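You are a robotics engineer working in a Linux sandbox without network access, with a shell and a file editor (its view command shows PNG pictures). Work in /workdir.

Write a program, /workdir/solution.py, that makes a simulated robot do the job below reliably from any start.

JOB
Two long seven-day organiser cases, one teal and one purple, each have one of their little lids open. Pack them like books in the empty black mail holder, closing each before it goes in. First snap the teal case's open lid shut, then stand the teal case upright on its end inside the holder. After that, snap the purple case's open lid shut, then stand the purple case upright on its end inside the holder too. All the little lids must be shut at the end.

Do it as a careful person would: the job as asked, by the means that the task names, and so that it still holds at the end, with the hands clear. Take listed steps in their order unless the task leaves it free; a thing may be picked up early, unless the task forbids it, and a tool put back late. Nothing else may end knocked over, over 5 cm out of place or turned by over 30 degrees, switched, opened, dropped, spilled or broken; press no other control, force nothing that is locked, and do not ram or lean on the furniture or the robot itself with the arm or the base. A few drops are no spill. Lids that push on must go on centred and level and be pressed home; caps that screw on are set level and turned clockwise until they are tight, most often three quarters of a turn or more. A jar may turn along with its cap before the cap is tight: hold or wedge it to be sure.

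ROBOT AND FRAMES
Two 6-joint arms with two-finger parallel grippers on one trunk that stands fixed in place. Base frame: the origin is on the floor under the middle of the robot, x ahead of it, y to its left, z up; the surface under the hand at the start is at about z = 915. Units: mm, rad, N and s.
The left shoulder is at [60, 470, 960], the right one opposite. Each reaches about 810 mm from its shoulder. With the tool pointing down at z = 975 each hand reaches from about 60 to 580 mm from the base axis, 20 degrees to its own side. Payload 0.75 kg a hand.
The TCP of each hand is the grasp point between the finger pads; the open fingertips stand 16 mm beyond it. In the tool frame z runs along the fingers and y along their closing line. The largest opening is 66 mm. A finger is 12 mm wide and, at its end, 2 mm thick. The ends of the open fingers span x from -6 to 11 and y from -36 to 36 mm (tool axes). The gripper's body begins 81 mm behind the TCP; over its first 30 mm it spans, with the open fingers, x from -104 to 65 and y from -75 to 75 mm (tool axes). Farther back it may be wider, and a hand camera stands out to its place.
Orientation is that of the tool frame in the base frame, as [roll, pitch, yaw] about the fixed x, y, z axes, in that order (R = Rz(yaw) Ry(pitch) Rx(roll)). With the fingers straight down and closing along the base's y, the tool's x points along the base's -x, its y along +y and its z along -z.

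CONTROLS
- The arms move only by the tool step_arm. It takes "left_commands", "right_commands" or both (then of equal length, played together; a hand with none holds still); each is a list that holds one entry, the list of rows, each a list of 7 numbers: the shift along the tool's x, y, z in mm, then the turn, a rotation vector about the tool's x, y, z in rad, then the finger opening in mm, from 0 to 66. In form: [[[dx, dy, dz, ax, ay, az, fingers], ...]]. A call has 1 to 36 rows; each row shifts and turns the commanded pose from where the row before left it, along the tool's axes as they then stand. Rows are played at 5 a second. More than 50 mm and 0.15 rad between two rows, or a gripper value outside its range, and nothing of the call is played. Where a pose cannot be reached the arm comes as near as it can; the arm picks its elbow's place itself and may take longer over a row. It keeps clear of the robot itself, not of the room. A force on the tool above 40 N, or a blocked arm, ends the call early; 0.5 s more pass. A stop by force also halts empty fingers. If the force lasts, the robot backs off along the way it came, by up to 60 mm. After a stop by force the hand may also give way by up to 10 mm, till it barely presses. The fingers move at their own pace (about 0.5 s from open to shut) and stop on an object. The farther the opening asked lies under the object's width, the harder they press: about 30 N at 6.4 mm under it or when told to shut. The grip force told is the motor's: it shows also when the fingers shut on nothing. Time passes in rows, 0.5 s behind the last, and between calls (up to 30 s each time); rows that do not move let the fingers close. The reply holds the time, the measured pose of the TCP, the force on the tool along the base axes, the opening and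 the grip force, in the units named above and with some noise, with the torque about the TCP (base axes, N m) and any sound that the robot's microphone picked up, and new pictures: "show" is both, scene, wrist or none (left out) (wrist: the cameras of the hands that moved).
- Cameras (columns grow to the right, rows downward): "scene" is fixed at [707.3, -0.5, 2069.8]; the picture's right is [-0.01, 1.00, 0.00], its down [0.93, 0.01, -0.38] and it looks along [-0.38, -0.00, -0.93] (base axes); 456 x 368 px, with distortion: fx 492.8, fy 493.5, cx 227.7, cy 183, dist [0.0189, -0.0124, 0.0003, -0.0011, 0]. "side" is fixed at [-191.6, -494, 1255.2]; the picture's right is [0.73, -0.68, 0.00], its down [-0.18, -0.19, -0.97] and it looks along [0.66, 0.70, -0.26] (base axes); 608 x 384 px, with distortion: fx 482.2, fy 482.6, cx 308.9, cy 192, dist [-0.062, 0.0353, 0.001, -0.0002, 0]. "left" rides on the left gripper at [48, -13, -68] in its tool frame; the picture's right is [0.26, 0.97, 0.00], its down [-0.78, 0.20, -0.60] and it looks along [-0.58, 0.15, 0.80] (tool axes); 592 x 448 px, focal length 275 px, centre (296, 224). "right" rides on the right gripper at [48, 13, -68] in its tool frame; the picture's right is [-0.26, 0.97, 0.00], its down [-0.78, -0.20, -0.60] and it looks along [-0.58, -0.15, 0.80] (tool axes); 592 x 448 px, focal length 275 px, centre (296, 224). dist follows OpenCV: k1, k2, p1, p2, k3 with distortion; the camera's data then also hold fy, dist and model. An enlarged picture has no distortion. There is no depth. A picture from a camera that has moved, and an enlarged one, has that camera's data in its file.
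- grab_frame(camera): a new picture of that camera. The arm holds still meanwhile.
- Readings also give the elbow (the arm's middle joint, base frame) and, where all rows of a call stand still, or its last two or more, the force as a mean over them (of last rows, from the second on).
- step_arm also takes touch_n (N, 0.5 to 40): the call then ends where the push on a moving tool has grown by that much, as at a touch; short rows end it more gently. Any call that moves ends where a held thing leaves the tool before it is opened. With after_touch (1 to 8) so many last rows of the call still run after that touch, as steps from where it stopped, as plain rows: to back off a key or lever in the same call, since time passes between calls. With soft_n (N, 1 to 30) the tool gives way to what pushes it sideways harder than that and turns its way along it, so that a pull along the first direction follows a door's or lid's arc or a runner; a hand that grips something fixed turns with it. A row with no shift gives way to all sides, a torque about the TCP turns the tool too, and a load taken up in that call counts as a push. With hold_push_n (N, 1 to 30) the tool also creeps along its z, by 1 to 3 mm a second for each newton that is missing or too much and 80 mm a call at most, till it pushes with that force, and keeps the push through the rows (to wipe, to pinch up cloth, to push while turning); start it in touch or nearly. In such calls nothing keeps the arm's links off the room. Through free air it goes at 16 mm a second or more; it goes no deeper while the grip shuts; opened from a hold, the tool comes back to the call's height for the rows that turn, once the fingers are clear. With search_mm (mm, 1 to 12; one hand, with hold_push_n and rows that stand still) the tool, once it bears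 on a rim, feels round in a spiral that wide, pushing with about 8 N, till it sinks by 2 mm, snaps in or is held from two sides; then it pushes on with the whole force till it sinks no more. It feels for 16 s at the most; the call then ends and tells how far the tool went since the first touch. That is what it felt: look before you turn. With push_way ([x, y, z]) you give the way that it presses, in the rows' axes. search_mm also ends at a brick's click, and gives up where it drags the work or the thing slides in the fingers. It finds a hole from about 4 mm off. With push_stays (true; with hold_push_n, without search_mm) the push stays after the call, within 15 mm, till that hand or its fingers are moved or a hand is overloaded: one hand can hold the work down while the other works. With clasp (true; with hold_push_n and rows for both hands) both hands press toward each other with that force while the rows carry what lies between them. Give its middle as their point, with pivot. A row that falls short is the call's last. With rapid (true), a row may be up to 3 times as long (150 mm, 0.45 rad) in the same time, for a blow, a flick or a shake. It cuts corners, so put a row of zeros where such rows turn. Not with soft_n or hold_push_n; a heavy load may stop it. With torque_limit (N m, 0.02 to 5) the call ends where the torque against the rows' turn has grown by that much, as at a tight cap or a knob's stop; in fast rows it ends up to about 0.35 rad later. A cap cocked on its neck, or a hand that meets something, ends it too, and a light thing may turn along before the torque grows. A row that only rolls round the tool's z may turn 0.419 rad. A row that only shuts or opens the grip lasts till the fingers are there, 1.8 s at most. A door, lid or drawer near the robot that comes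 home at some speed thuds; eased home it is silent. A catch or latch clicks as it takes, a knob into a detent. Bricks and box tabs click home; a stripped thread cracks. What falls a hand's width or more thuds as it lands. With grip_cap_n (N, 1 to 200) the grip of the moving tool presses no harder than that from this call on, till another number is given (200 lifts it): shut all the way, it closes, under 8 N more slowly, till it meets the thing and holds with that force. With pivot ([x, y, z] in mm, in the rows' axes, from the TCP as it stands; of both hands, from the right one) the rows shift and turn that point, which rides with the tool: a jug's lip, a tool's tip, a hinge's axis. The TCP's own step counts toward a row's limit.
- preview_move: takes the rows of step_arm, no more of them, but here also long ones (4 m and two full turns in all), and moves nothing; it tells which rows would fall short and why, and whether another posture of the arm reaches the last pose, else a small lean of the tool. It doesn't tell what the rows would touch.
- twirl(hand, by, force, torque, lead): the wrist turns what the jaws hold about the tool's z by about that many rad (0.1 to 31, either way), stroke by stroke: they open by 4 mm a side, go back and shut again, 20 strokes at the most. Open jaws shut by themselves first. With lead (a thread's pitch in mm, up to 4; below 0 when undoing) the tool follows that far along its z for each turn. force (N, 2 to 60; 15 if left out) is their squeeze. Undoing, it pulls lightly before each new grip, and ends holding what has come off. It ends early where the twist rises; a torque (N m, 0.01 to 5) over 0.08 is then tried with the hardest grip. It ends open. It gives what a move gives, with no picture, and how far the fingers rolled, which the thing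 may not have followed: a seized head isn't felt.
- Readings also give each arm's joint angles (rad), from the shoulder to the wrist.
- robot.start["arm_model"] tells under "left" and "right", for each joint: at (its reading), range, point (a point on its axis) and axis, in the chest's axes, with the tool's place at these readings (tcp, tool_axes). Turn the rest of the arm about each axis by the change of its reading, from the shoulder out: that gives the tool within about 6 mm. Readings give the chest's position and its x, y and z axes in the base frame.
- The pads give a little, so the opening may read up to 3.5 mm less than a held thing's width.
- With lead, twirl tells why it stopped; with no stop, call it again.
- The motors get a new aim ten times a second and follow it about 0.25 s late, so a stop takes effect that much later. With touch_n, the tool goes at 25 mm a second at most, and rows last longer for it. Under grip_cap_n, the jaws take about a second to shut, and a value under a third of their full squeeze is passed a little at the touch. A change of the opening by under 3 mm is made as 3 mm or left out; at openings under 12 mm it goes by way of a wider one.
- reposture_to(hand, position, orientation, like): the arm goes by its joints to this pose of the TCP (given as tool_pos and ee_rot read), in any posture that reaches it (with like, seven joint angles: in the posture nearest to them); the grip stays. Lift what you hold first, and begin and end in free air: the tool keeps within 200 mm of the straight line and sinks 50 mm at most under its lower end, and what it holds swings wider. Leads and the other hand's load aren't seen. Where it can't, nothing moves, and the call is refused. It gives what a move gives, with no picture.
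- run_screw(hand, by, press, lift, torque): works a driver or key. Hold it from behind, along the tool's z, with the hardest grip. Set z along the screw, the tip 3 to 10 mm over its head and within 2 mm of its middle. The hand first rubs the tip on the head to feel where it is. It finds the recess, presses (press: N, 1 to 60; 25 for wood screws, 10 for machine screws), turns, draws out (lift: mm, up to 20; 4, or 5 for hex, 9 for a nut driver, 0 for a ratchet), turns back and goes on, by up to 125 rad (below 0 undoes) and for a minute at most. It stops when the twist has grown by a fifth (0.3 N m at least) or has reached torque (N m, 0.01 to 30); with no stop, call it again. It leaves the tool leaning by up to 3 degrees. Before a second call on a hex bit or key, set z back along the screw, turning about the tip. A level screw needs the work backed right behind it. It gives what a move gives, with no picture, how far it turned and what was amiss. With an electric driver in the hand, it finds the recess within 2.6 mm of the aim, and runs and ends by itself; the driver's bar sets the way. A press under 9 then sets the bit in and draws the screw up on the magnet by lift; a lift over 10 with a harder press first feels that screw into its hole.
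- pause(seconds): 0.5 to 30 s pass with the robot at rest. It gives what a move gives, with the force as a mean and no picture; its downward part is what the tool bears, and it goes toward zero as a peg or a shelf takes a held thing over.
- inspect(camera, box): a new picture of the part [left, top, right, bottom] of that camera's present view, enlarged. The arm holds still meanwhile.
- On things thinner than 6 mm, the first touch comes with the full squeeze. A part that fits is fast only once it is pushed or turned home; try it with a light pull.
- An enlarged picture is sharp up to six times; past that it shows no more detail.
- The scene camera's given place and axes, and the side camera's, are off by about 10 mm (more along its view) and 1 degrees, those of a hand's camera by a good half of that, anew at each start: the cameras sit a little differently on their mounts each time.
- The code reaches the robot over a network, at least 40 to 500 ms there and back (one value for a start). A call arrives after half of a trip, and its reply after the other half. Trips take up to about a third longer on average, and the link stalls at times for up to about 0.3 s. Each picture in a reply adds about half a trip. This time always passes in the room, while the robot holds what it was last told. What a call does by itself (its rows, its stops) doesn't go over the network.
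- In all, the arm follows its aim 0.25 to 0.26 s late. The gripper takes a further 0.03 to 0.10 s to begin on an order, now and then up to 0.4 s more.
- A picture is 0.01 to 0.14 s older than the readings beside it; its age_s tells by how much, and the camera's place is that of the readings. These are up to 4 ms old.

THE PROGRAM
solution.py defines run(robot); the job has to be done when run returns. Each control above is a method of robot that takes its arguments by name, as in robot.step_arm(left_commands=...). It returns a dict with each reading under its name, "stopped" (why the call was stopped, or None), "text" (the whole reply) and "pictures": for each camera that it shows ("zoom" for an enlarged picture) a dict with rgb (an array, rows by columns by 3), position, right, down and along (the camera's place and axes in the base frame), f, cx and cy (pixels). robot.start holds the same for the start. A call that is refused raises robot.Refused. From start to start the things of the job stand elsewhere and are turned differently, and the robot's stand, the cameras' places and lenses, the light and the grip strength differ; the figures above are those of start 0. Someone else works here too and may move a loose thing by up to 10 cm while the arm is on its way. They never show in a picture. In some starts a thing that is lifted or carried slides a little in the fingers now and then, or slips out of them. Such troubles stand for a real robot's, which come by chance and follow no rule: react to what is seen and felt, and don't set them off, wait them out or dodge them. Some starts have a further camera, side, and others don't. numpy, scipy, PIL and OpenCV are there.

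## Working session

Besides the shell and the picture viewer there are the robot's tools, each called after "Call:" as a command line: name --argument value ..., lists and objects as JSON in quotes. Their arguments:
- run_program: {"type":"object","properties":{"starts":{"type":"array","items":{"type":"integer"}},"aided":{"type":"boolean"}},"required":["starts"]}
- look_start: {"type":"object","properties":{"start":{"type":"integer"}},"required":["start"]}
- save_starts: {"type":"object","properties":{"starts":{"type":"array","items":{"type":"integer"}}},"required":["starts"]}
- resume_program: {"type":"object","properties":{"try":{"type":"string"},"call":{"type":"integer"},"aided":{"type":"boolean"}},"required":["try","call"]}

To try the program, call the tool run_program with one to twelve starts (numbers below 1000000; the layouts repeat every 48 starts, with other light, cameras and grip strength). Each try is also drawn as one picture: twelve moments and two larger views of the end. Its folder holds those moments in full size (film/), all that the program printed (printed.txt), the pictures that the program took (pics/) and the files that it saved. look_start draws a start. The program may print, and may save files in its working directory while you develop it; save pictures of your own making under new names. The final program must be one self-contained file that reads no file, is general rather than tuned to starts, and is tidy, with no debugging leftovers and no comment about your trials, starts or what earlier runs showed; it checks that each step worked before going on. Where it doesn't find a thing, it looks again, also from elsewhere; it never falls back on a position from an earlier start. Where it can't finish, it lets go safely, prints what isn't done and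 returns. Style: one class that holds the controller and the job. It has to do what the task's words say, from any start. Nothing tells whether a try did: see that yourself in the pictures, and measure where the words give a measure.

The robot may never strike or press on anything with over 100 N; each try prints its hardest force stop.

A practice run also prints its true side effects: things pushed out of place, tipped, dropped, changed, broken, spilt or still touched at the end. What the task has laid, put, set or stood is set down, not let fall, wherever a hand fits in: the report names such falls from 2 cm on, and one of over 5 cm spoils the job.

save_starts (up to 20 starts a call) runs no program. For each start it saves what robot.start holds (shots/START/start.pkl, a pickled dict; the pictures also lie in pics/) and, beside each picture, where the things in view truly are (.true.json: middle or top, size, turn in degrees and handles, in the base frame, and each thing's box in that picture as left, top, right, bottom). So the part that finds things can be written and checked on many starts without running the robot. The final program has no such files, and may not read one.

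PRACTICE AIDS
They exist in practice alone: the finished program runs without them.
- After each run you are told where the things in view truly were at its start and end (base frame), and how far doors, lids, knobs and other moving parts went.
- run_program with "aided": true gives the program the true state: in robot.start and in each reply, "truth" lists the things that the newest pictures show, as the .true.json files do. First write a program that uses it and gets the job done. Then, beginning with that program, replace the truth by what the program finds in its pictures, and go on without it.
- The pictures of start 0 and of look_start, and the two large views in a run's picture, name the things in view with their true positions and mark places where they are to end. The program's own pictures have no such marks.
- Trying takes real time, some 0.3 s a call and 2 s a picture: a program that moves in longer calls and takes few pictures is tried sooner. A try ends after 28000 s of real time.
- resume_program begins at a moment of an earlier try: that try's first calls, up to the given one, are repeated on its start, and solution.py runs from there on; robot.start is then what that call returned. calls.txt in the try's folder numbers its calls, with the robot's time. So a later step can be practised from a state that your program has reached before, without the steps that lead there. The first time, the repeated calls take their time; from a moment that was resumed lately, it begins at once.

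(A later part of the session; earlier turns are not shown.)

```bash
cd /workdir; cat src/job.py
```

```text
# ---------------------------------------------------------------- the job

class Packer:
    """Drives the robot through the job. A step that doesn't go as planned raises RuntimeError."""

    def __init__(self, robot):
        self.robot, self.now = robot, robot.start
        views = {name: make_view(picture) for name, picture in robot.start["pictures"].items()}
        self.cameras = {name: views[name] for name in ("scene", "side") if name in views}
        self.belief = blank_belief()
        for name, view in self.cameras.items():
            assume(self.belief, name, view.T, (8, 8, 8, 0.7, 0.7, 0.7))
        self.arms = [Record(side=side, skew=np.eye(4), jacobian=np.zeros((6, 6)), lead=np.zeros(6), avoid=[],
                            opening=WIDE_OPEN, home=None, seen_at=None, trail=[]) for side in SHOULDER]
        for arm in self.arms:
            arm.lens = inv(self.reading(arm)) @ views[arm.side].T
            arm.fingers = [self.finger_sight(arm, views[arm.side])]
            assume(self.belief, arm.side, np.eye(4), (3, 3, 3, 1.5, 1.5, 4))
            assume(self.belief, arm.side + " lens", arm.lens, (4, 4, 5, 0.4, 0.4, 0.4))
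        self.found = []        # the things whose places are known
        self.displaced = []    # those that the last look found somewhere else
        self.lids = {name: {} for name in ("holder",) + COLOURS}      # the open lids, with their angles
        self.packed = []       # the cases that stand in the holder
        self.held = None       # the case in the fingers: its colour, the arm, the grasp and the plan
        self.corner = None     # where the holder first stood, once it has been moved
        self.slots = None      # the places along the holder for the first case, with their costs
        self.aim = None        # the pose that a hand last went for
        self.shunned = []      # such poses that led to a setback
        self.setbacks = []     # since the last lid was shut or case packed
        self.silent = []       # the lids that were pressed as hard as can be without a click, once for each time
        self.clicks = 0
        self.surveyed = False  # whether the work has been seen with both arms out of the way
        self.unsure = True     # whether everything has to be looked at before the next step
        self.update(robot.start)

    # ------------------------------------------------------------ where things are

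    def update(self, reply):
        """Take in a reply's readings."""
        self.now = reply
        for arm in self.arms:
            before, arm.jacobian = arm.jacobian, tool_jacobian(arm.side, self.joints(arm))
            carry_over(self.belief, arm.side, arm.jacobian - before)
        self.believe(self.belief)

    def reading(self, arm):
        R = Rotation.from_euler("xyz", self.now[arm.side + "_ee_rot"]).as_matrix()
        return pose(R, self.now[arm.side + "_tool_pos"])

    def joints(self, arm):
        return np.delete(self.now[arm.side + "_joint angles"], 2)

    def width(self, arm):
        return self.now[arm.side + "_width"]

    def hand(self, arm):
        return self.reading(arm) @ arm.skew

    def reading_for(self, arm, T):
        """What the readings will be when the real hand is at T."""
        q = joints_for(arm, T)
        change = tool_jacobian(arm.side, q) - arm.jacobian if np.isfinite(q).all() else np.zeros((6, 6))
        return T @ inv(nudge(arm.skew, change @ self.belief.offsets[arm.side + " joints"]))

    def other(self, arm):
        return self.arms[arm is self.arms[0]]

    def chain(self, name):
        if self.held and name == self.held.colour:
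            return [self.reading(self.held.arm), self.held.arm.side, name, inv(self.held.grasp)]
        return ["holder", name] if name in self.packed else [name]

    def where(self, name):
        return chained(self.belief, self.chain(name))

    def from_holder(self, colour):
        return inv(self.where("holder")) @ self.where(colour)

    def grasp(self):
        """The hand in the held case's frame."""
        return inv(self.where(self.held.colour)) @ self.hand(self.held.arm)

    def shape(self, name):
        T = self.where(name)
        return holder_solid(T) if name == "holder" else case_solid(T, self.lids[name])

    def world(self, without=None):
        """The obstacles, as planning needs them."""
        H = self.where("holder")
        room = H if self.corner is None else self.corner
        cases = [colour for colour in COLOURS if colour != without and colour in self.found]
        return Record(H=H, room=room, holder=holder_solid(H), fixed=moved(room, KEEP_OUT) + ROBOT_STAND,
                      counter=box((*COUNTER_FROM, -400), (*COUNTER_TO, 0), room), shunned=self.shunned,
                      standing=[b for colour in cases if colour in self.packed for b in self.shape(colour)],
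                      lying=[b for colour in cases if colour not in self.packed for b in self.shape(colour)])

    # ------------------------------------------------------------ looking

    def believe(self, belief):
        self.belief = belief
        for arm in self.arms:
            arm.skew = belief.pose[arm.side]

    def wide_shots(self, margin, boxes=()):
        """The fixed cameras' pictures, enlarged round the boxes and the things found, with the cameras' chains."""
        corners = np.array(list(product((-1, 1), repeat=3)))
        boxes = [*boxes] + [b for name in self.found for b in self.shape(name)]
        points = np.vstack([apply(T, corners * half) for T, half in boxes])
        shots = []
        for camera, whole in self.cameras.items():
            X = apply(inv(self.belief.pose[camera]), points)
            u, rim = project(whole, X), margin * whole.K[0, 0] / X[:, 2].mean()
            half = min(((np.ptp(u, axis=0) + 2 * rim) / whole.size).max(), 1) * whole.size / 2
            middle = np.clip((u.min(0) + u.max(0)) / 2, half, whole.size - half)
            part = np.r_[middle - half, middle + half].round().astype(int).tolist()
            view = make_view(self.robot.inspect(camera=camera, box=part)["pictures"]["zoom"])
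            shots.append((view, [camera, inv(whole.T) @ view.T]))
        return shots

    def whole_shots(self):
        return [(make_view(self.robot.grab_frame(camera=camera)["pictures"][camera]), [camera])
                for camera in self.cameras]

    def hand_shot(self, arm):
        view = make_view(self.robot.grab_frame(camera=arm.side)["pictures"][arm.side])
        return view, [self.reading(arm), arm.side, arm.side + " lens"]

    def sights(self, shots, name):
        balls = [arm_balls(arm.side, self.joints(arm), self.width(arm), arm.skew) for arm in self.arms]
        centres, radii = map(np.concatenate, zip(*balls))
        others = [b for other in self.found if other != name for b in self.shape(other)]
        sights = []
        for view, eye in shots:
            T = chained(self.belief, eye)
            screens = others + [self.world().counter] * bool(T[2, 3] < COUNTER_Z + 10)
            sights.append(Record(name=name, lids=self.lids[name], view=view, eye=eye, thing=self.chain(name),
                                 depth=depth_map(view, T, centres, radii, screens)))
        return sights

    def finger_sight(self, arm, view):
        return Record(name=arm.side + " lens", lids={}, opening=self.width(arm), view=view, eye=[arm.side + " lens"],
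                      thing=[], depth=np.full(view.im.shape[:2], 1e4, np.float32))

    def calibrate(self, arm, sight):
        """Find out how a hand's camera sits on its mount, from its first sights of the open fingers."""
        def merit(belief):      # sights against a bright background count most
            return sum(finger_contrast(one, inv(belief.pose[one.name])[None])[0] ** 2 for one in arm.fingers)

        arm.fingers.append(sight)
        best = max((refitted(self.belief, arm.fingers, T, (1.5, 1.5, 2, 0.4, 0.4, 0.4))
                    for T in lens_poses(arm.lens, arm.fingers)), key=merit)
        if arm.seen_at is None or merit(best) > 1.1 * merit(self.belief):
            loosen(best, arm.side, (3, 3, 3, 0, 0, 0))
            self.believe(best)

    def find_holder(self, shots):
        """Search for the holder, among the poses that leave the cases on the counter."""
        cases = [self.where(colour)[:, 3] for colour in COLOURS if colour in self.found]
        sights = self.sights(shots, "holder")
        T = poses_on_counter(self.belief, sights, [np.eye(4)], cases[-1] if cases else AHEAD, 450)
        astray = sum(~on_counter((inv(T) @ case)[:, :2], (0, 0, 0, 70)) for case in cases) + np.zeros(len(T))
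        best = identify(self.belief, sights, best_fits(self.belief, sights, T[astray == astray.min()], 5), 30 * LEVEL)
        if best.score < 15:
            raise RuntimeError("the holder is not to be seen")
        self.believe(best.belief)
        self.found = [name for name in self.found if name != "holder"] + ["holder"]

    def case_fits(self, sights, here):
        """The best fits of a case, last known to be 'here', among ever less likely kinds of poses."""
        def fit(T, free, spread):
            return identify(self.belief, sights, best_fits(self.belief, sights, T, 3, free), spread)

        def lying(rests):
            return poses_on_counter(self.belief, sights, rests, AHEAD, 500)

        H = self.where("holder")
        if "holder" in self.found and is_inside(inv(H) @ here):
            yield identify(self.belief, sights, [here], 3 * ANYHOW)
        yield fit(lying(RESTS[:1]), LEVEL, 30 * LEVEL)
        if "holder" in self.found:
            yield fit(H @ poses_in_holder(), ANYHOW, 6 * ANYHOW)
            yield fit(lying(RESTS[1:]), LEVEL, 10 * LEVEL + ANYHOW)
            yield fit(lying(propped_rests()), ANYHOW, 6 * ANYHOW)

    def find_case(self, colour, shots):
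        """Search for a case and note whether it stands in the holder; whether it was found."""
        here, best = self.where(colour), Record(score=-15, share=0)
        self.found, self.packed = ([name for name in names if name != colour] for names in (self.found, self.packed))
        assume(self.belief, colour, here, ANYHOW)
        for fit in self.case_fits(self.sights(shots, colour), here):
            if fit.score > best.score + 20:
                best = fit
            if best.share > 0.75:
                break
        if best.score < 5:
            return False
        self.believe(best.belief)
        self.found.append(colour)
        self.lids[colour] = {**dict.fromkeys(self.lids[colour], AJAR), **best.lids}
        if "holder" in self.found and is_packed(self.from_holder(colour)) and not self.lids[colour]:
            self.note_packed(colour)
        return True

    def note_packed(self, colour):
        assume(self.belief, colour, self.from_holder(colour), (4, 4, 2, 3, 3, 3))
        self.packed.append(colour)

    def seek(self, colour):
        """Search for a case with a hand's camera as well, over the counter and over the holder."""
        for spot in apply(self.world().room, (60, -170, 0)), apply(self.where("holder"), (0, 0, RIM)):
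            plan = safest([plan_overlook(arm, self.belief.pose[arm.side + " lens"], spot, self.world())
                           for arm in self.arms])
            self.reach(plan.arm, plan.pose)
            self.look(plan.arm)
            found = self.find_case(colour, self.whole_shots() + [self.hand_shot(plan.arm)])
            self.park(plan.arm)
            if found:
                return
        raise RuntimeError(f"{title(colour)} is not to be seen")

    def has_moved(self, name, shots):
        """Whether a thing on the counter is now better seen somewhere else; if so, it is believed to be there."""
        sights, here = self.sights(shots, name), self.where(name)
        near = poses_on_counter(self.belief, sights, [rest_of(here)], here[:2, 3], 140)
        places = best_fits(self.belief, sights, near, 2)
        fits, way = fit_at(self.belief, sights, np.array([here, places[0]])), twist(here, places[0])
        if fits[1] < fits[0] + 0.05 or np.linalg.norm(way[:2]) < 9 and abs(np.sin(way[5])) < 0.07:
            return False
        best = identify(self.belief, sights, places, 10 * LEVEL)
        if best.score < max(identify(self.belief, sights, [here], 2 * LEVEL).score, 0) + 40:
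            return False
        self.believe(best.belief)
        far = size_of(twist(here, self.where(name))) > 12
        if far and name == "holder" and self.corner is None:
            self.corner = here
        return far

    def has_slid(self, sights, belief):
        """Whether the held case is better seen somewhere else in the fingers than that belief has it."""
        if share_seen(belief, sights) > 0.7:
            return False
        colour, slip = self.held.colour, self.belief.pose[self.held.colour]
        places = [slip, *best_fits(self.belief, sights, poses_in_hand(slip), 2, ANYHOW)]
        best = identify(self.belief, sights, places, 6 * ANYHOW)
        if best.score < support(belief, sights) + 25:
            return False
        assume(self.belief, colour, best.belief.pose[colour], 2 * ANYHOW)
        return True

    def look(self, arm, wide=True):
        """Bring the belief up to date with a hand's camera and, if wide, the fixed ones; each thing's sights."""
        if arm.seen_at is None:
            self.grip(arm, WIDE_OPEN / 2)
            arm.fingers.append(self.finger_sight(arm, self.hand_shot(arm)[0]))
            self.grip(arm, WIDE_OPEN)
        close, shots = self.hand_shot(arm), self.wide_shots(70) if wide else []
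        fingers = [] if self.held else [self.finger_sight(arm, close[0])]
        if fingers and arm.opening and len(arm.fingers) < 7:
            self.calibrate(arm, *fingers)
        loose = [name for name in self.found if self.chain(name) == [name]]
        self.displaced = [name for name in loose if wide and self.has_moved(name, shots)]
        for name in loose:
            loosen(self.belief, name, LEVEL)
        way = 0 if arm.seen_at is None else min(np.linalg.norm(self.joints(arm) - arm.seen_at), 1)
        loosen(self.belief, arm.side, np.repeat([1 + 2 * way, 0.7 + way], 3))
        arm.seen_at = self.joints(arm)
        if self.held:
            loosen(self.belief, self.held.colour, (3, 1, 3, 2, 4, 2))
        seen = {name: self.sights(shots + [close], name) for name in self.found}
        sights = sum(seen.values(), [])
        belief = adjusted(self.belief, sights + fingers)
        if self.held and self.has_slid(seen[self.held.colour], belief):
            belief = adjusted(self.belief, sights)
        nearby = [seen[name][-1] for name in self.found]
        if share_seen(belief, nearby) < 0.7:
            other = realigned(self.belief, arm.side, sights + fingers, nearby)
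            if support(other, sights) > support(belief, sights) + 40:
                self.believe(other)
                return seen
        sound = [sight for sight in sights if share_seen(belief, [sight]) > 0.25]
< truncated lines 283-400 >
...m_solid(self.other(arm).side, self.joints(self.other(arm)))})
        way = plan_travel(mover, self.joints(arm), goal, load, world) if leeway(goal) > -0.02 else None
        if way is None:
            raise RuntimeError(f"there is no clear way for the {arm.side} arm")
        for a, b in zip(way, way[1:]):
            q = joint_line(a, b, 25 if held else 32)
            for part in np.array_split(q, len(q) // (5 if held else 12) + 1):
                self.play(arm, forward(arm.side, part)[0] @ mover.skew, 40)
                arm.trail.clear()
                if held and not self.still_holds(load):
                    held.mishaps += 1
                    return False
        return True

    def reach(self, arm, T):
        """Take the hand to a pose; whether it got there."""
        self.park(self.other(arm))
        self.aim = T
        arrived = self.travel(arm, joints_for(arm, T))
        if arrived:
            self.move(arm, T, 4)
        return arrived

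    def back_off(self, arm):
        """Lift shut fingers off whatever they touch; take others back the way they came out of free air."""
        trail, shut = np.array(arm.trail[::-1]), self.width(arm) < 15
        lifts = shift(z=np.array([55, 40, 25, 15])) @ self.hand(arm)
        try:
            if shut:
                self.move(arm, lifts[np.minimum(leeway(joints_for(arm, lifts)), 0).argmax()], 12)
            if not self.held:
                self.grip(arm, WIDE_OPEN)
            if not shut:
                self.play(arm, trail, 8)
        finally:
            arm.trail.clear()

    def park(self, arm):
        if arm.home is None:
            eyes = [self.belief.pose[camera][:3, 3] for camera in self.cameras]
            arm.home = resting_posture(arm, self.joints(arm), eyes, self.world())
        if np.abs(self.joints(arm) - arm.home).max() > 0.15:
            self.travel(arm, arm.home)

    # ------------------------------------------------------------ the steps

    def stroke(self, colour, plan):
        """Lead the shut fingers, by sight, along a stroke's path till they hover where they are to press."""
        arm = plan.arm
        self.reach(arm, self.where(colour) @ plan.path[0])
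        sights = self.look(arm)[colour]
        self.confirm(sights)
        seen_close = self.is_seen(sights[-1:])
        self.grip(arm, 0)
        self.move(arm, self.where(colour) @ plan.path[0], 3)
        self.move(arm, self.where(colour) @ plan.path[1], 3)
        sights = self.look(arm, wide=False)[colour]
        if not seen_close:
            self.confirm(sights)
        self.move(arm, self.where(colour) @ plan.path[1])
        self.play(arm, self.where(colour) @ plan.path[2:], 5)
        self.move(arm, self.where(colour) @ plan.path[-1], step=5)

    def lift_off(self, colour, plan):
        """End a stroke: lift the fingers off the case, open them and look at it; its sights."""
        arm = plan.arm
        self.move(arm, shift(z=30) @ self.hand(arm), 8)
        self.move(arm, self.where(colour) @ plan.path[0], 10)
        self.grip(arm, WIDE_OPEN)
        arm.trail.clear()
        loosen(self.belief, colour, 6 * LEVEL)
        return self.look(arm)[colour]

    def drag(self, colour, plan):
        """Draw a case along the counter with the fingertips on its lids."""
        self.stroke(colour, plan)
        start = self.where(colour)
        self.press(plan.arm, 7, start @ plan.path[-1])
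        for _ in range(2):
            self.press(plan.arm, 7, shift(*plan.way) @ start @ plan.path[-1])
        assume(self.belief, colour, shift(*plan.way) @ start, 3 * LEVEL)
        self.lift_off(colour, plan)
        if size_of(twist(shift(*plan.way) @ start, self.where(colour))) > 0.6 * np.linalg.norm(plan.way):
            raise RuntimeError(f"{title(colour)} has not followed the fingers")

    def turn_up(self, colour):
        """Tip a case that lies on its side back onto its underside."""
        plan = plan_righting(self.arms, self.where(colour), self.lids[colour], self.world(colour))
        if plan.risk > TOO_RISKY:
            raise RuntimeError(f"{title(colour)} can't be turned lids up")
        self.stroke(colour, plan)
        self.unsure = True

    def shut_lid(self, colour):
        """Sweep an open lid forward with the fingertips and press it, harder and harder, till it clicks."""
        plan = plan_closing(self.arms, self.where(colour), self.lids[colour], self.world(colour))
        if plan.risk > TOO_RISKY:
            raise RuntimeError(f"the open lid of {title(colour)} is out of reach")
        arm, lids, clicks = plan.arm, self.lids[colour], self.clicks
        lid = min(lids)
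        try:
            self.stroke(colour, plan)
            lids[lid] = AJAR
            loosen(self.belief, colour, 2 * LEVEL)
            self.look(arm, wide=False)
            spot = self.where(colour) @ plan.path[-1]
            if self.clicks == clicks:
                self.move(arm, spot, 1.5, 5)
            with suppress(RuntimeError):      # the robot's force limit may end the pressing
                for force in (8, 12, 16, 20, 24, 27, 30):
                    if self.clicks == clicks:
                        self.press(arm, force, spot)
        finally:
            if self.clicks > clicks:
                del lids[lid]
        sights = self.lift_off(colour, plan)
        if lid in lids:      # the more often it is pressed in vain, the likelier it is that it is home already
            shut = with_lids(sights, {i: angle for i, angle in lids.items() if i != lid})
            if support(self.belief, shut) - support(self.belief, sights) > 20 - 15 * self.silent.count((colour, lid)):
                del lids[lid]
            self.silent.append((colour, lid))
        lids.update(read_lids(self.belief, sights, (20, 45, 70)))
        if lid in lids:
            raise RuntimeError(f"the lid of {title(colour)} has not snapped shut")
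        self.setbacks.clear()

    def take(self, colour):
        """Pick a case up, in the grasp that suits its way into the holder."""
        world, K = self.world(colour), self.where(colour)
        later = [other for other in self.unpacked() if other != colour]
        if later and self.slots is None:
            self.slots = slot_costs(self.arms, self.where(later[0]), world)
        slots = self.slots if later else dict.fromkeys(SLOTS, 0)
        faces = range(4) if is_inside(self.from_holder(colour)) and not self.lids[colour] else [face_up(K)]
        plan = safest([Record(**vars(plan_standing(self.arms, face, K, slots, world)), face=face) for face in faces])
        if plan.risk > TOO_RISKY:
            raise RuntimeError(f"there is no safe grasp on {title(colour)}")
        arm, plan.slots, plan.start = plan.arm, slots, K
        self.reach(arm, K @ plan.grasp @ shift(z=-55))
        self.confirm(self.look(arm)[colour])
        self.move(arm, self.where(colour) @ plan.grasp @ shift(z=-40))
        self.confirm(self.look(arm, wide=False)[colour])
        self.move(arm, self.where(colour) @ plan.grasp @ shift(z=-34), 1.5)
        self.move(arm, self.where(colour) @ plan.grasp, step=6)
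        self.grip(arm, 0)
        if abs(self.width(arm) - GRIP_WIDTHS[plan.face]) > 10:
            raise RuntimeError(f"the fingers have not got {title(colour)} as planned")
        grasp = inv(self.where(colour)) @ self.hand(arm)
        grasp = grasp @ shift(y=(inv(grasp) @ plan.grasp)[1, 3])      # the fingers have centred the case
        self.held = Record(colour=colour, arm=arm, grasp=grasp, plan=plan, origin=self.hand(arm), mishaps=0)
        assume(self.belief, colour, np.eye(4), (2, 1.5, 2, 3, 3, 3))
        arm.trail = [pick_path(self.hand(arm))[-1]]
        self.move(arm, arm.trail[0], 8, 8)
        arm.trail.clear()
        self.confirm(self.look(arm)[colour])

    def steer(self, target, within):
        """Bring the held case, by sight, to the pose that target() gives."""
        arm, colour = self.held.arm, self.held.colour
        for _ in range(4):
            self.move(arm, target() @ self.grasp(), 1.5, 8)
            self.confirm(self.look(arm)[colour])
            miss = size_of(twist(self.where(colour), target()))
            if miss < within:
                return
        if miss > 2.5 * within:
            raise RuntimeError(f"{title(colour)} doesn't follow the hand")

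    def let_go(self, by_sight=True):
        """Set the held case down on what lies just under it, open the fingers and draw them back."""
        arm, colour, start = self.held.arm, self.held.colour, self.hand(self.held.arm)
        for step in range(4):
            before = self.hand(arm)[2, 3]
            self.press(arm, 2, start)
            if step and before - self.hand(arm)[2, 3] < 1.5:
                break
        T = self.where(colour)
        if by_sight and height_of(T) > FLOOR + 12:
            raise RuntimeError(f"{title(colour)} has not come down")
        self.held = None
        assume(self.belief, colour, T, (4, 4, 2, 2, 2, 3))
        arm.trail = [self.hand(arm) @ shift(z=-50)]
        self.grip(arm, WIDE_OPEN)
        self.move(arm, arm.trail[0], 10, 6)
        arm.trail.clear()

    def lay_down(self, goal):
        """Lay the held case on the counter, at the goal or as near it as its grasp allows."""
        arm, colour, world = self.held.arm, self.held.colour, self.world(self.held.colour)
        places = lying_places(self.held.plan.face, world)
        risks = pick_table(arm, places, self.grasp()[None], world)[:, 0]
        best = (risks + (np.abs(places - goal)[:, :3] * (10, 10, 10, 0.1)).max((1, 2))).argmin()
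        if risks[best] > TOO_RISKY:
            raise RuntimeError(f"there is no place to lay {title(colour)} down")
        if not self.reach(arm, shift(z=45) @ places[best] @ self.grasp()):
            return
        self.confirm(self.look(arm)[colour])
        self.steer(lambda: shift(z=14) @ places[best], 4)
        self.let_go()
        assume(self.belief, colour, places[best], 6 * LEVEL)
        self.confirm(self.look(arm)[colour])

    def put_back(self):
        """Set the held case down, by feel, where it was picked up."""
        arm, origin = self.held.arm, self.held.origin
        if self.reach(arm, pick_path(origin)[-1]):
            self.move(arm, shift(z=20) @ origin, 5, 8)
            self.let_go(by_sight=False)
            self.unsure = True

    def way_in(self):
        """The held case's path into the holder, in the holder's frame; None if its grasp allows no safe one."""
        held, world = self.held, self.world(self.held.colour)
        risk, path = placings(held.arm, self.grasp()[None], np.sign(held.plan.path[-1][2, :1]), held.plan.slots, world)
        return inv(world.H) @ path[0] if risk[0] < held.plan.risk + 8 else None

    def stand(self, path):
        """Lower the held case along its path into the holder and leave it standing there."""
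        arm, colour = self.held.arm, self.held.colour
        if not self.reach(arm, self.where("holder") @ path[0] @ self.grasp()):
            return
        seen = self.look(arm)
        self.confirm(seen[colour])
        self.confirm(seen["holder"])
        path = self.way_in()
        if path is None:
            raise RuntimeError(f"{title(colour)} can't go in as it is held")
        far = size_of(twist(self.from_holder(colour), path[0])) > 30
        if far and not self.reach(arm, self.where("holder") @ path[0] @ self.grasp()):
            return
        for k, within in ((1, 5), (2, None), (3, 5), (4, None), (5, 3)):
            if within:
                self.steer(lambda: self.where("holder") @ path[k], within)
            else:
                self.move(arm, self.where("holder") @ path[k] @ self.grasp(), 3, 8)
        self.let_go()
        self.note_packed(colour)
        self.setbacks.clear()
        self.look(arm)
        self.unsure = True

    def advance(self, colour):
        """Take the next step with a case that is not in the fingers."""
        K, lids = self.where(colour), self.lids[colour]
        level = abs(K[2, 0]) < 0.12 and height_of(K) < 8
        plan = level and face_up(K) == 0 and plan_dragging(self.arms, K, lids, self.world(colour))
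        if plan:
            self.drag(colour, plan)
        elif lids and K[2, 2] > 0.9:
            self.shut_lid(colour)
        elif lids and level and face_up(K) % 2:
            self.turn_up(colour)
        else:
            self.take(colour)

    def carry_on(self):
        """Take the next step with the held case."""
        plan = self.held.plan
        if self.held.mishaps >= MOST_MISHAPS:
            return self.put_back()
        path = None if plan.path is None or self.lids[self.held.colour] else self.way_in()
        if path is None:
            self.lay_down(plan.start if plan.goal is None else plan.goal)
        else:
            self.stand(path)

    def attempt(self, step):
        """Take stock if need be, then take a step; whether all went well."""
        self.aim = None
        try:
            if self.unsure:
                for arm in self.arms:
                    if arm.trail:
                        self.back_off(arm)
                if not self.held:
                    self.survey()
                self.unsure = False
            step()
            return True
        except (RuntimeError, ValueError, self.robot.Refused) as trouble:
            print("setback:", trouble)
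            self.setbacks.append(str(trouble))
            self.shunned += [self.aim] * (self.aim is not None)
            self.unsure = True
            if self.held:
                self.held.mishaps += 3
            return False

    def unpacked(self):
        return [colour for colour in COLOURS if colour not in self.packed]

    def go_on(self):
        if self.held:
            self.carry_on()
        elif self.unpacked():
            self.advance(self.unpacked()[0])

    def withdraw(self):
        for _ in range(4):
            if self.held:
                self.put_back()
        for arm in self.arms:
            self.park(arm)

    def is_stuck(self):
        last = self.setbacks[-MOST_REPEATS:]
        return len(self.setbacks) > MOST_SETBACKS or len(last) == MOST_REPEATS and len(set(last)) == 1

    def run(self):
        """Go on step by step till a fresh look shows both cases packed; else withdraw and tell what is left."""
        for _ in range(MOST_STEPS):
            self.attempt(self.go_on)
            if not (self.unsure or self.unpacked()):
                return
            if self.is_stuck():
                break
        for _ in range(3):
            if self.attempt(self.withdraw):
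                break
        if self.unsure:
            print("not done: the last check of where everything is")
        for colour in self.unpacked():
            if self.lids[colour]:
                print(f"not done: a lid of {title(colour)} is open")
            print(f"not done: {title(colour)} doesn't stand in the holder")


def run(robot):
    Packer(robot).run()
```

```bash
cd /workdir; sed -n 280,402p src/job.py
```

```text
                self.believe(other)
                return seen
        sound = [sight for sight in sights if share_seen(belief, [sight]) > 0.25]
        self.believe(belief if len(sound) == len(sights) else adjusted(self.belief, sound + fingers))
        return seen

    def still_holds(self, load):
        """Whether the hand's camera shows the held case still at 'load' in the tool frame."""
        arm, colour = self.held.arm, self.held.colour
        if share_seen(self.belief, self.sights([self.hand_shot(arm)], colour)) < 0.55:
            self.look(arm)
        return size_of(twist(load, inv(self.grasp()))) < 14

    def is_seen(self, sights):
        return any(support(self.belief, [sight]) >= 10 for sight in sights)

    def confirm(self, sights):
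        """Make sure that the last look saw a thing where it is believed to be, and found nothing moved."""
        if self.displaced:
            self.aim = None
            raise RuntimeError(f"{title(self.displaced[0])} has been moved")
        if not self.is_seen(sights):
            raise RuntimeError(f"{title(sights[0].name)} is not seen where it should be")

    def first_look(self):
        """Find the things roughly, before an arm moves far; if the holder is hidden, draw the hands back a little."""
        shots = self.whole_shots()
        for colour in COLOURS:
            self.find_case(colour, shots)
        try:
            self.find_holder(self.wide_shots(300) if self.found else shots)
        except RuntimeError:
            for arm in self.arms:
                self.play(arm, np.array([shift(-30, 0, 20) @ self.hand(arm)]), 6)
                arm.trail.clear()
            raise

    def survey(self):
        """Move both arms out of the way and find everything afresh."""
        if "holder" not in self.found:
            self.first_look()
        for arm in self.arms:
            self.park(arm)
            if arm.opening < WIDE_OPEN:
                self.grip(arm, WIDE_OPEN)
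        shots = self.wide_shots(50, [box(*WORK_AREA, self.world().room)])
        if self.surveyed:
            self.has_moved("holder", shots)
        else:
            self.find_holder(shots)
            self.lids = {name: {} for name in self.lids}      # the first look was too rough to go by
            for arm in self.arms:
                arm.avoid = arm_solid(self.other(arm).side, self.other(arm).home)
            self.surveyed = True
        for colour in [colour for colour in COLOURS if not self.find_case(colour, shots)]:
            self.seek(colour)

    # ------------------------------------------------------------ moving

    def waypoints(self, arm, poses):
        """The commands that take the hand through the poses: a joint that turns back gets a lead on its friction."""
        q, start = inverse(arm.side, self.reading(arm)), arm.lead
        for T in poses:
            goal = inverse(arm.side, T)
            if np.isfinite(goal - q).all():
                most, before = slack(arm.side, goal), arm.lead
                arm.lead = np.clip(before + 6 * (goal - q), -most, most)
                if np.abs(arm.lead - before).max() > 0.005:
                    yield forward(arm.side, q + arm.lead - start)[0]
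                T = forward(arm.side, goal + arm.lead - start)[0]
            yield T
            q = goal

    def play(self, arm, poses, step=12, **options):
        """Move the hand through the given poses, at most 'step' mm a row."""
        here, rows, goals = self.reading(arm), [], [self.reading_for(arm, T) for T in poses]
        for goal in goals if options else self.waypoints(arm, goals):
            d = twist(here, goal)
            count = int(max(np.linalg.norm(d[:3]), 280 * np.linalg.norm(d[3:])) / step) + 1
            for T in nudge(here, d * np.arange(1, count + 1)[:, None] / count):
                rows.append([*twist(np.eye(4), inv(here) @ T).tolist(), float(arm.opening)])
                here = T
        arm.trail.append(self.hand(arm))
        for first in range(0, len(rows), 36):
            self.update(self.robot.step_arm(**{arm.side + "_commands": [rows[first:first + 36]]}, **options))
            self.clicks += "heard" in self.now and "click" in str(self.now["heard"])
            if options or self.now["stopped"]:
                arm.lead = slack(arm.side, self.joints(arm)) * (0, 1, 0, 0, 0, 0)
            if self.held and self.width(self.held.arm) < 15:
                colour, self.held, self.aim = self.held.colour, None, None
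                self.found.remove(colour)
                raise RuntimeError(f"{title(colour)} has slipped out of the fingers")
            if self.now["stopped"]:
                raise RuntimeError(f"the {arm.side} arm has met something")
            if "out of reach" in self.now["text"] and size_of(twist(self.hand(arm), poses[-1])) > 20:
                raise RuntimeError(f"the {arm.side} arm fell short")

    def move(self, arm, T, within=2.0, step=12):
        """Move the hand straight to T, and make up for what the soft joints fall short."""
        clicks = self.clicks
        for attempt in range(8):
            self.play(arm, np.array([T, T]), step)
            if size_of(twist(self.hand(arm), T)) < within + max(attempt - 2, 0) or self.clicks > clicks:
                return
        raise RuntimeError(f"the {arm.side} hand is held up")

    def grip(self, arm, opening):
        arm.opening = opening
        self.play(arm, np.array([self.hand(arm)] * 2))

    def press(self, arm, force, over=None):
        """Let the hand sink till it presses with that force; meanwhile it goes to, or stays, over the given pose."""
        here = self.hand(arm)
        T = here if over is None else shift(z=here[2, 3] - over[2, 3]) @ over
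        self.play(arm, np.array([T] * 8), 4, hold_push_n=force, push_way=(-here[2, :3]).tolist())

    def travel(self, arm, goal):
        """Take the arm to a posture, round all obstacles; whether it got there. It halts if its load slides."""
        held = self.held if self.held and self.held.arm is arm else None
        load, world = held and inv(self.grasp()), self.world(held and held.colour)
        mover = Record(**{**vars(arm), "avoid": arm_solid(self.other(arm).side, self.joints(self.other(arm)))})
        way = plan_travel(mover, self.joints(arm), goal, load, world) if leeway(goal) > -0.02 else None
        if way is None:
```

```bash
cd /workdir; ls runs/018_start353; wc runs/018_start353/trace.txt; head -120 runs/018_start353/trace.txt | cut -c1-220
```

```text
calls.txt
film
film.png
log.pkl
pics
printed.txt
solution.py
trace.txt
  169  1551 10557 runs/018_start353/trace.txt
survey  #0 t=0
  found teal #2 True (351 197 915|0.1 -0.1 23.2) {}  213/282,106/276 
  found purple #2 True (454 107 914|0.0 -0.1 50.4) {5: 70}  232/290,84/280 
  found holder #4 None (281 295 914|-0.0 0.2 44.7) {}  182/203,89/204 
  found holder #16 None (284 297 914|0.1 0.1 44.9) {}  172/244,115/240 
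  found teal #16 True (369 187 951|-166.3 -34.4 3.1) {}  194/244,80/149 
  found purple #16 True (459 110 914|-0.2 -0.1 50.7) {5: 70}  267/287,98/293 
take teal #16 t=35
  slots 16s [ 0.   0.6 23.8  0.1  0. ]
  plan_standing 5s left risk 5.5 pick 1.5 face 2 from (-16,-137,-21) grasp [-104.1    0.     5.6] z[0.7 0.  0.7] x[ 0.7 -0.  -0.7] goal (160,-50,-105)
   lens #25 [-7.1  7.1  3.8] [63, 95, 76]
   look #25 h:201/244,79/207,0/10 t:179/239,81/131,33/57 p:226/243,88/283,59/70 skew(-1 21 -18|-6.2 3.0 -3.6)
   lens #28 [-7.1  7.   3.7] [64, 95, 76, 62]
   look #28 h:6/13 t:44/86 p:18/18 skew(-1 22 -20|-4.6 4.3 -3.1)
PRINT setback: the teal case is not seen where it should be
back_off  #28 t=89
survey  #30 t=101
  found teal #34 True (369 190 951|-166.5 -34.0 2.6) {}  197/243,80/135 
  found purple #34 True (458 114 915|-0.1 -0.0 50.3) {5: 4}  242/267,98/264 
take teal #34 t=107
  plan_standing 9s right risk 7.3 pick 2.1 face 2 from (-16,-137,-22) grasp [-99.9   0.    1.4] z[0.7 0.  0.7] x[-0.7 -0.   0.7] goal (-40,-140,0)
   lens #44 [4.1 0.5 4.9] [54, 90, 87]
   look #44 h:193/243,110/206,34/40 t:180/239,82/144,53/82 p:241/267,91/256,53/119 skew(-1 -23 1|1.6 2.2 4.4)
   lens #47 [4.1 0.6 4.9] [54, 90, 87, 85]
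   look #47 h:5/43 t:24/93 p:36/80 skew(1 -24 2|2.0 2.2 4.6)
PRINT setback: the teal case is not seen where it should be
back_off  #47 t=161
survey  #49 t=173
  found teal #53 True (369 192 951|-166.8 -33.6 2.5) {}  197/243,81/149 
  found purple #53 True (458 117 915|-0.0 -0.1 50.1) {5: 4}  241/267,96/264 
take teal #53 t=179
  plan_standing 13s left risk 8.7 pick 3.3 face 2 from (-16,-138,-22) grasp [-31.   0.   1.] z[0. 0. 1.] x[-1. -0.  0.] goal (240,-50,90)
   lens #61 [-7.1  6.9  3.8] [63, 95, 76, 62, 82]
   look #61 h:145/198,42/139,19/19 t:21/35,83/140,106/153 p:242/265,90/257,41/75 skew(9 -15 -3|-0.6 -6.3 -2.8)
   lens #63 [-7.   6.9  3.9] [63, 95, 76, 62, 82, 83]
   look #63 h:18/18 t:148/234 p:37/74 skew(7 -15 2|-1.5 -6.0 -2.7)
   move #68 miss (-0 1 -4|0.3 0.1 0.0)
   look #71 h:147/195,36/113,0/0 t:25/35,80/140,96/172 p:221/270,89/257,23/43 skew(6 -14 1|-1.6 -6.1 -2.6) slip(-1 -3 1|1.5 -0.0 -0.7) w49.2
lay_down  #71 t=248
   SLID #78
   look #78 h:95/170,65/168,15/19 t:31/39,68/148,82/176 p:217/257,90/257,6/9 skew(14 -12 5|-0.6 -5.4 -1.2) slip(-4 -2 4|0.8 -1.5 0.2) w49.2
   look #83 h:152/205,106/217,15/17 t:35/64,37/139,90/175 p:229/270,89/258,0/0 skew(14 -6 13|-1.0 -6.2 -1.0) slip(-3 -2 2|0.7 -1.0 -0.2) w49.2
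   look #88 h:201/238,119/258,14/14 t:44/80,8/91,69/174 p:248/270,91/258,0/0 skew(14 -4 14|-0.3 -6.0 -1.7) slip(-3 -3 3|2.3 2.8 0.3) w49.2
   SLID #93
   look #93 h:203/243,121/259,12/12 t:69/129,0/19,44/179 p:242/270,96/262,0/0 skew(15 3 18|2.0 -6.6 -1.2) slip(-4 -2 3|11.2 19.5 3.6) w49.2
lay_down  #93 t=296
   look #98 h:203/243,121/258,13/13 t:68/118,0/26,37/179 p:244/270,92/261,0/0 skew(15 4 17|2.7 -6.8 -1.7) slip(-4 -2 2|12.0 19.3 4.0) w49.2
   SLID #103
   look #103 h:202/243,121/259,22/35 t:69/172,0/176,82/179 p:248/270,99/262,0/0 skew(15 7 15|2.8 -5.8 -3.5) slip(-9 -2 -0|12.2 0.4 -0.6) w49.2
lay_down  #103 t=318
   look #108 h:208/243,131/259,30/32 t:79/185,0/185,69/177 p:246/270,96/264,0/0 skew(13 5 19|1.9 -6.9 -4.9) slip(-6 -2 0|11.8 0.5 -0.6) w49.2
   look #112 h:213/243,123/259,30/30 t:71/175,0/179,68/176 p:245/270,97/264,0/0 skew(13 5 19|2.0 -7.0 -5.1) slip(-5 -2 0|12.0 0.6 -0.7) w49.0
PRINT setback: the teal case is not seen where it should be
back_off  #112 t=341
lay_down  #113 t=352
   look #118 h:205/243,127/258,2/11 t:77/187,0/193,80/177 p:243/270,98/265,0/0 skew(12 7 20|2.2 -6.0 -4.7) slip(-6 -2 -0|12.5 0.5 -0.6) w49.0
   SLID #123
   look #123 h:192/243,128/259,0/13 t:77/181,14/153,72/178 p:243/270,102/265,0/0 skew(12 9 19|2.5 -5.8 -4.1) slip(-8 -2 -1|1.2 2.4 0.1) w49.0
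lay_down  #123 t=366
   SLID #128
   look #128 h:211/243,129/259,0/0 t:80/185,0/186,80/175 p:240/270,97/265,0/0 skew(14 6 15|2.9 -6.0 -3.9) slip(-7 -3 2|0.2 0.7 -0.4) w49.0
   SLID #132
   look #132 h:190/243,127/259,0/0 t:84/193,0/195,83/177 p:247/270,98/265,0/0 skew(14 6 16|3.0 -5.8 -4.1) slip(-7 -3 2|1.2 0.9 -0.5) w49.0
PRINT setback: the teal case is not seen where it should be
back_off  #132 t=389
put_back  #133 t=400
   SLID #138
   look #138 h:206/243,119/258,0/0 t:69/102,0/39,16/167 p:247/270,93/260,0/0 skew(14 -0 15|3.2 -6.4 -3.2) slip(-2 -2 23|12.4 22.6 0.5) w48.5
put_back  #138 t=404
   SLID #143
   look #143 h:198/236,117/248,25/27 t:40/77,10/128,92/174 p:243/270,94/261,0/0 skew(14 -1 12|1.0 -6.8 -2.1) slip(-3 -2 4|13.7 3.9 0.2) w48.5
put_back  #143 t=414
   look #148 h:118/177,101/206,16/17 t:39/47,66/147,108/173 p:237/270,92/261,0/9 skew(11 -4 17|-0.1 -6.9 -1.4) slip(-2 -2 3|12.7 1.5 -0.4) w48.2
let_go  #154 t=444
   press 2 #155 (-0 0 -9|0.1 0.1 -0.0) [2.8, -1.6, 5.8]
   press 2 #156 (0 -1 -8|-0.0 0.0 -0.1) [1.9, -1.2, 5.3]
   press 2 #157 (-0 0 -7|-0.1 -0.2 0.1) [3.6, -3.2, 6.0]
     ! 158 [] stopped in row 8 (left hand): the held thing left the tool; the commanded pose is now the measured one
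PRINT setback: the left arm has met something
back_off  #158 t=454
PRINT setback: the teal case has slipped out of the fingers
survey  #159 t=457
     ! 163 ['heard'] None
  found teal #165 False (-2 -2 3|12.7 1.5 -0.4) {}   
  found purple #165 True (459 117 915|-0.0 -0.0 49.7) {5: 70}  269/290,95/294 
seek teal #165 t=466
   lens #176 [-7.   6.8  3.9] [63, 95, 75, 62, 82, 83, 74]
   look #176 h:213/243,145/258,26/41 p:265/290,93/283,301/321 skew(-3 8 27|-2.9 -5.8 -3.2)
  found teal #179 False (-2 -2 3|12.7 1.5 -0.4) {}   
   look #192 h:109/144,87/212,115/141 p:263/290,92/284,0/0 skew(19 3 2|3.8 -3.4 -3.6)
  found teal #195 False (-2 -2 3|12.7 1.5 -0.4) {}   
PRINT setback: the teal case is not to be seen
survey  #198 t=571
  found teal #200 False (-2 -2 3|12.7 1.5 -0.4) {}   
  found purple #200 True (459 118 915|-0.1 -0.1 49.6) {5: 70}  268/290,100/294 
seek teal #200 t=571
   look #210 h:212/243,143/258,34/38 p:266/290,94/284,307/321 skew(-3 11 23|-2.4 -5.4 -2.8)
  found teal #213 False (-2 -2 3|12.7 1.5 -0.4) {}   
   look #227 h:68/94,69/205,109/141 p:259/290,92/284,72/73 skew(17 -3 3|3.0 -4.3 -3.5)
  found teal #230 False (-2 -2 3|12.7 1.5 -0.4) {}   
PRINT setback: the teal case is not to be seen
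survey  #233 t=678
  found teal #235 False (-2 -2 3|12.7 1.5 -0.4) {}   
  found purple #235 True (458 119 915|-0.1 -0.0 49.6) {5: 70}  270/290,100/294 
seek teal #235 t=678
   look #244 h:215/243,146/258,34/41 p:263/290,94/284,311/321 skew(-4 11 22|-2.5 -5.3 -2.8)
  found teal #247 False (-2 -2 3|12.7 1.5 -0.4) {}   
   look #260 h:148/181,98/235,96/117 p:257/290,91/284,174/180 skew(8 -3 14|0.4 -4.6 -3.6)
  found teal #263 False (-2 -2 3|12.7 1.5 -0.4) {}   
PRINT setback: the teal case is not to be seen
survey  #266 t=778
  found teal #268 False (-2 -2 3|12.7 1.5 -0.4) {}   
  found purple #268 True (458 120 915|-0.1 -0.0 49.6) {5: 70}  268/290,101/294 
seek teal #268 t=778
   look #278 h:215/243,146/258,35/40 p:263/290,94/284,316/324 skew(-5 10 22|-2.3 -5.2 -2.8)
  found teal #281 False (-2 -2 3|12.7 1.5 -0.4) {}   
   look #295 h:107/143,82/200,124/140 p:255/290,94/284,0/0 skew(15 3 1|4.1 -3.6 -2.6)
  found teal #298 False (-2 -2 3|12.7 1.5 -0.4) {}   
PRINT setback: the teal case is not to be seen
survey  #301 t=875
```

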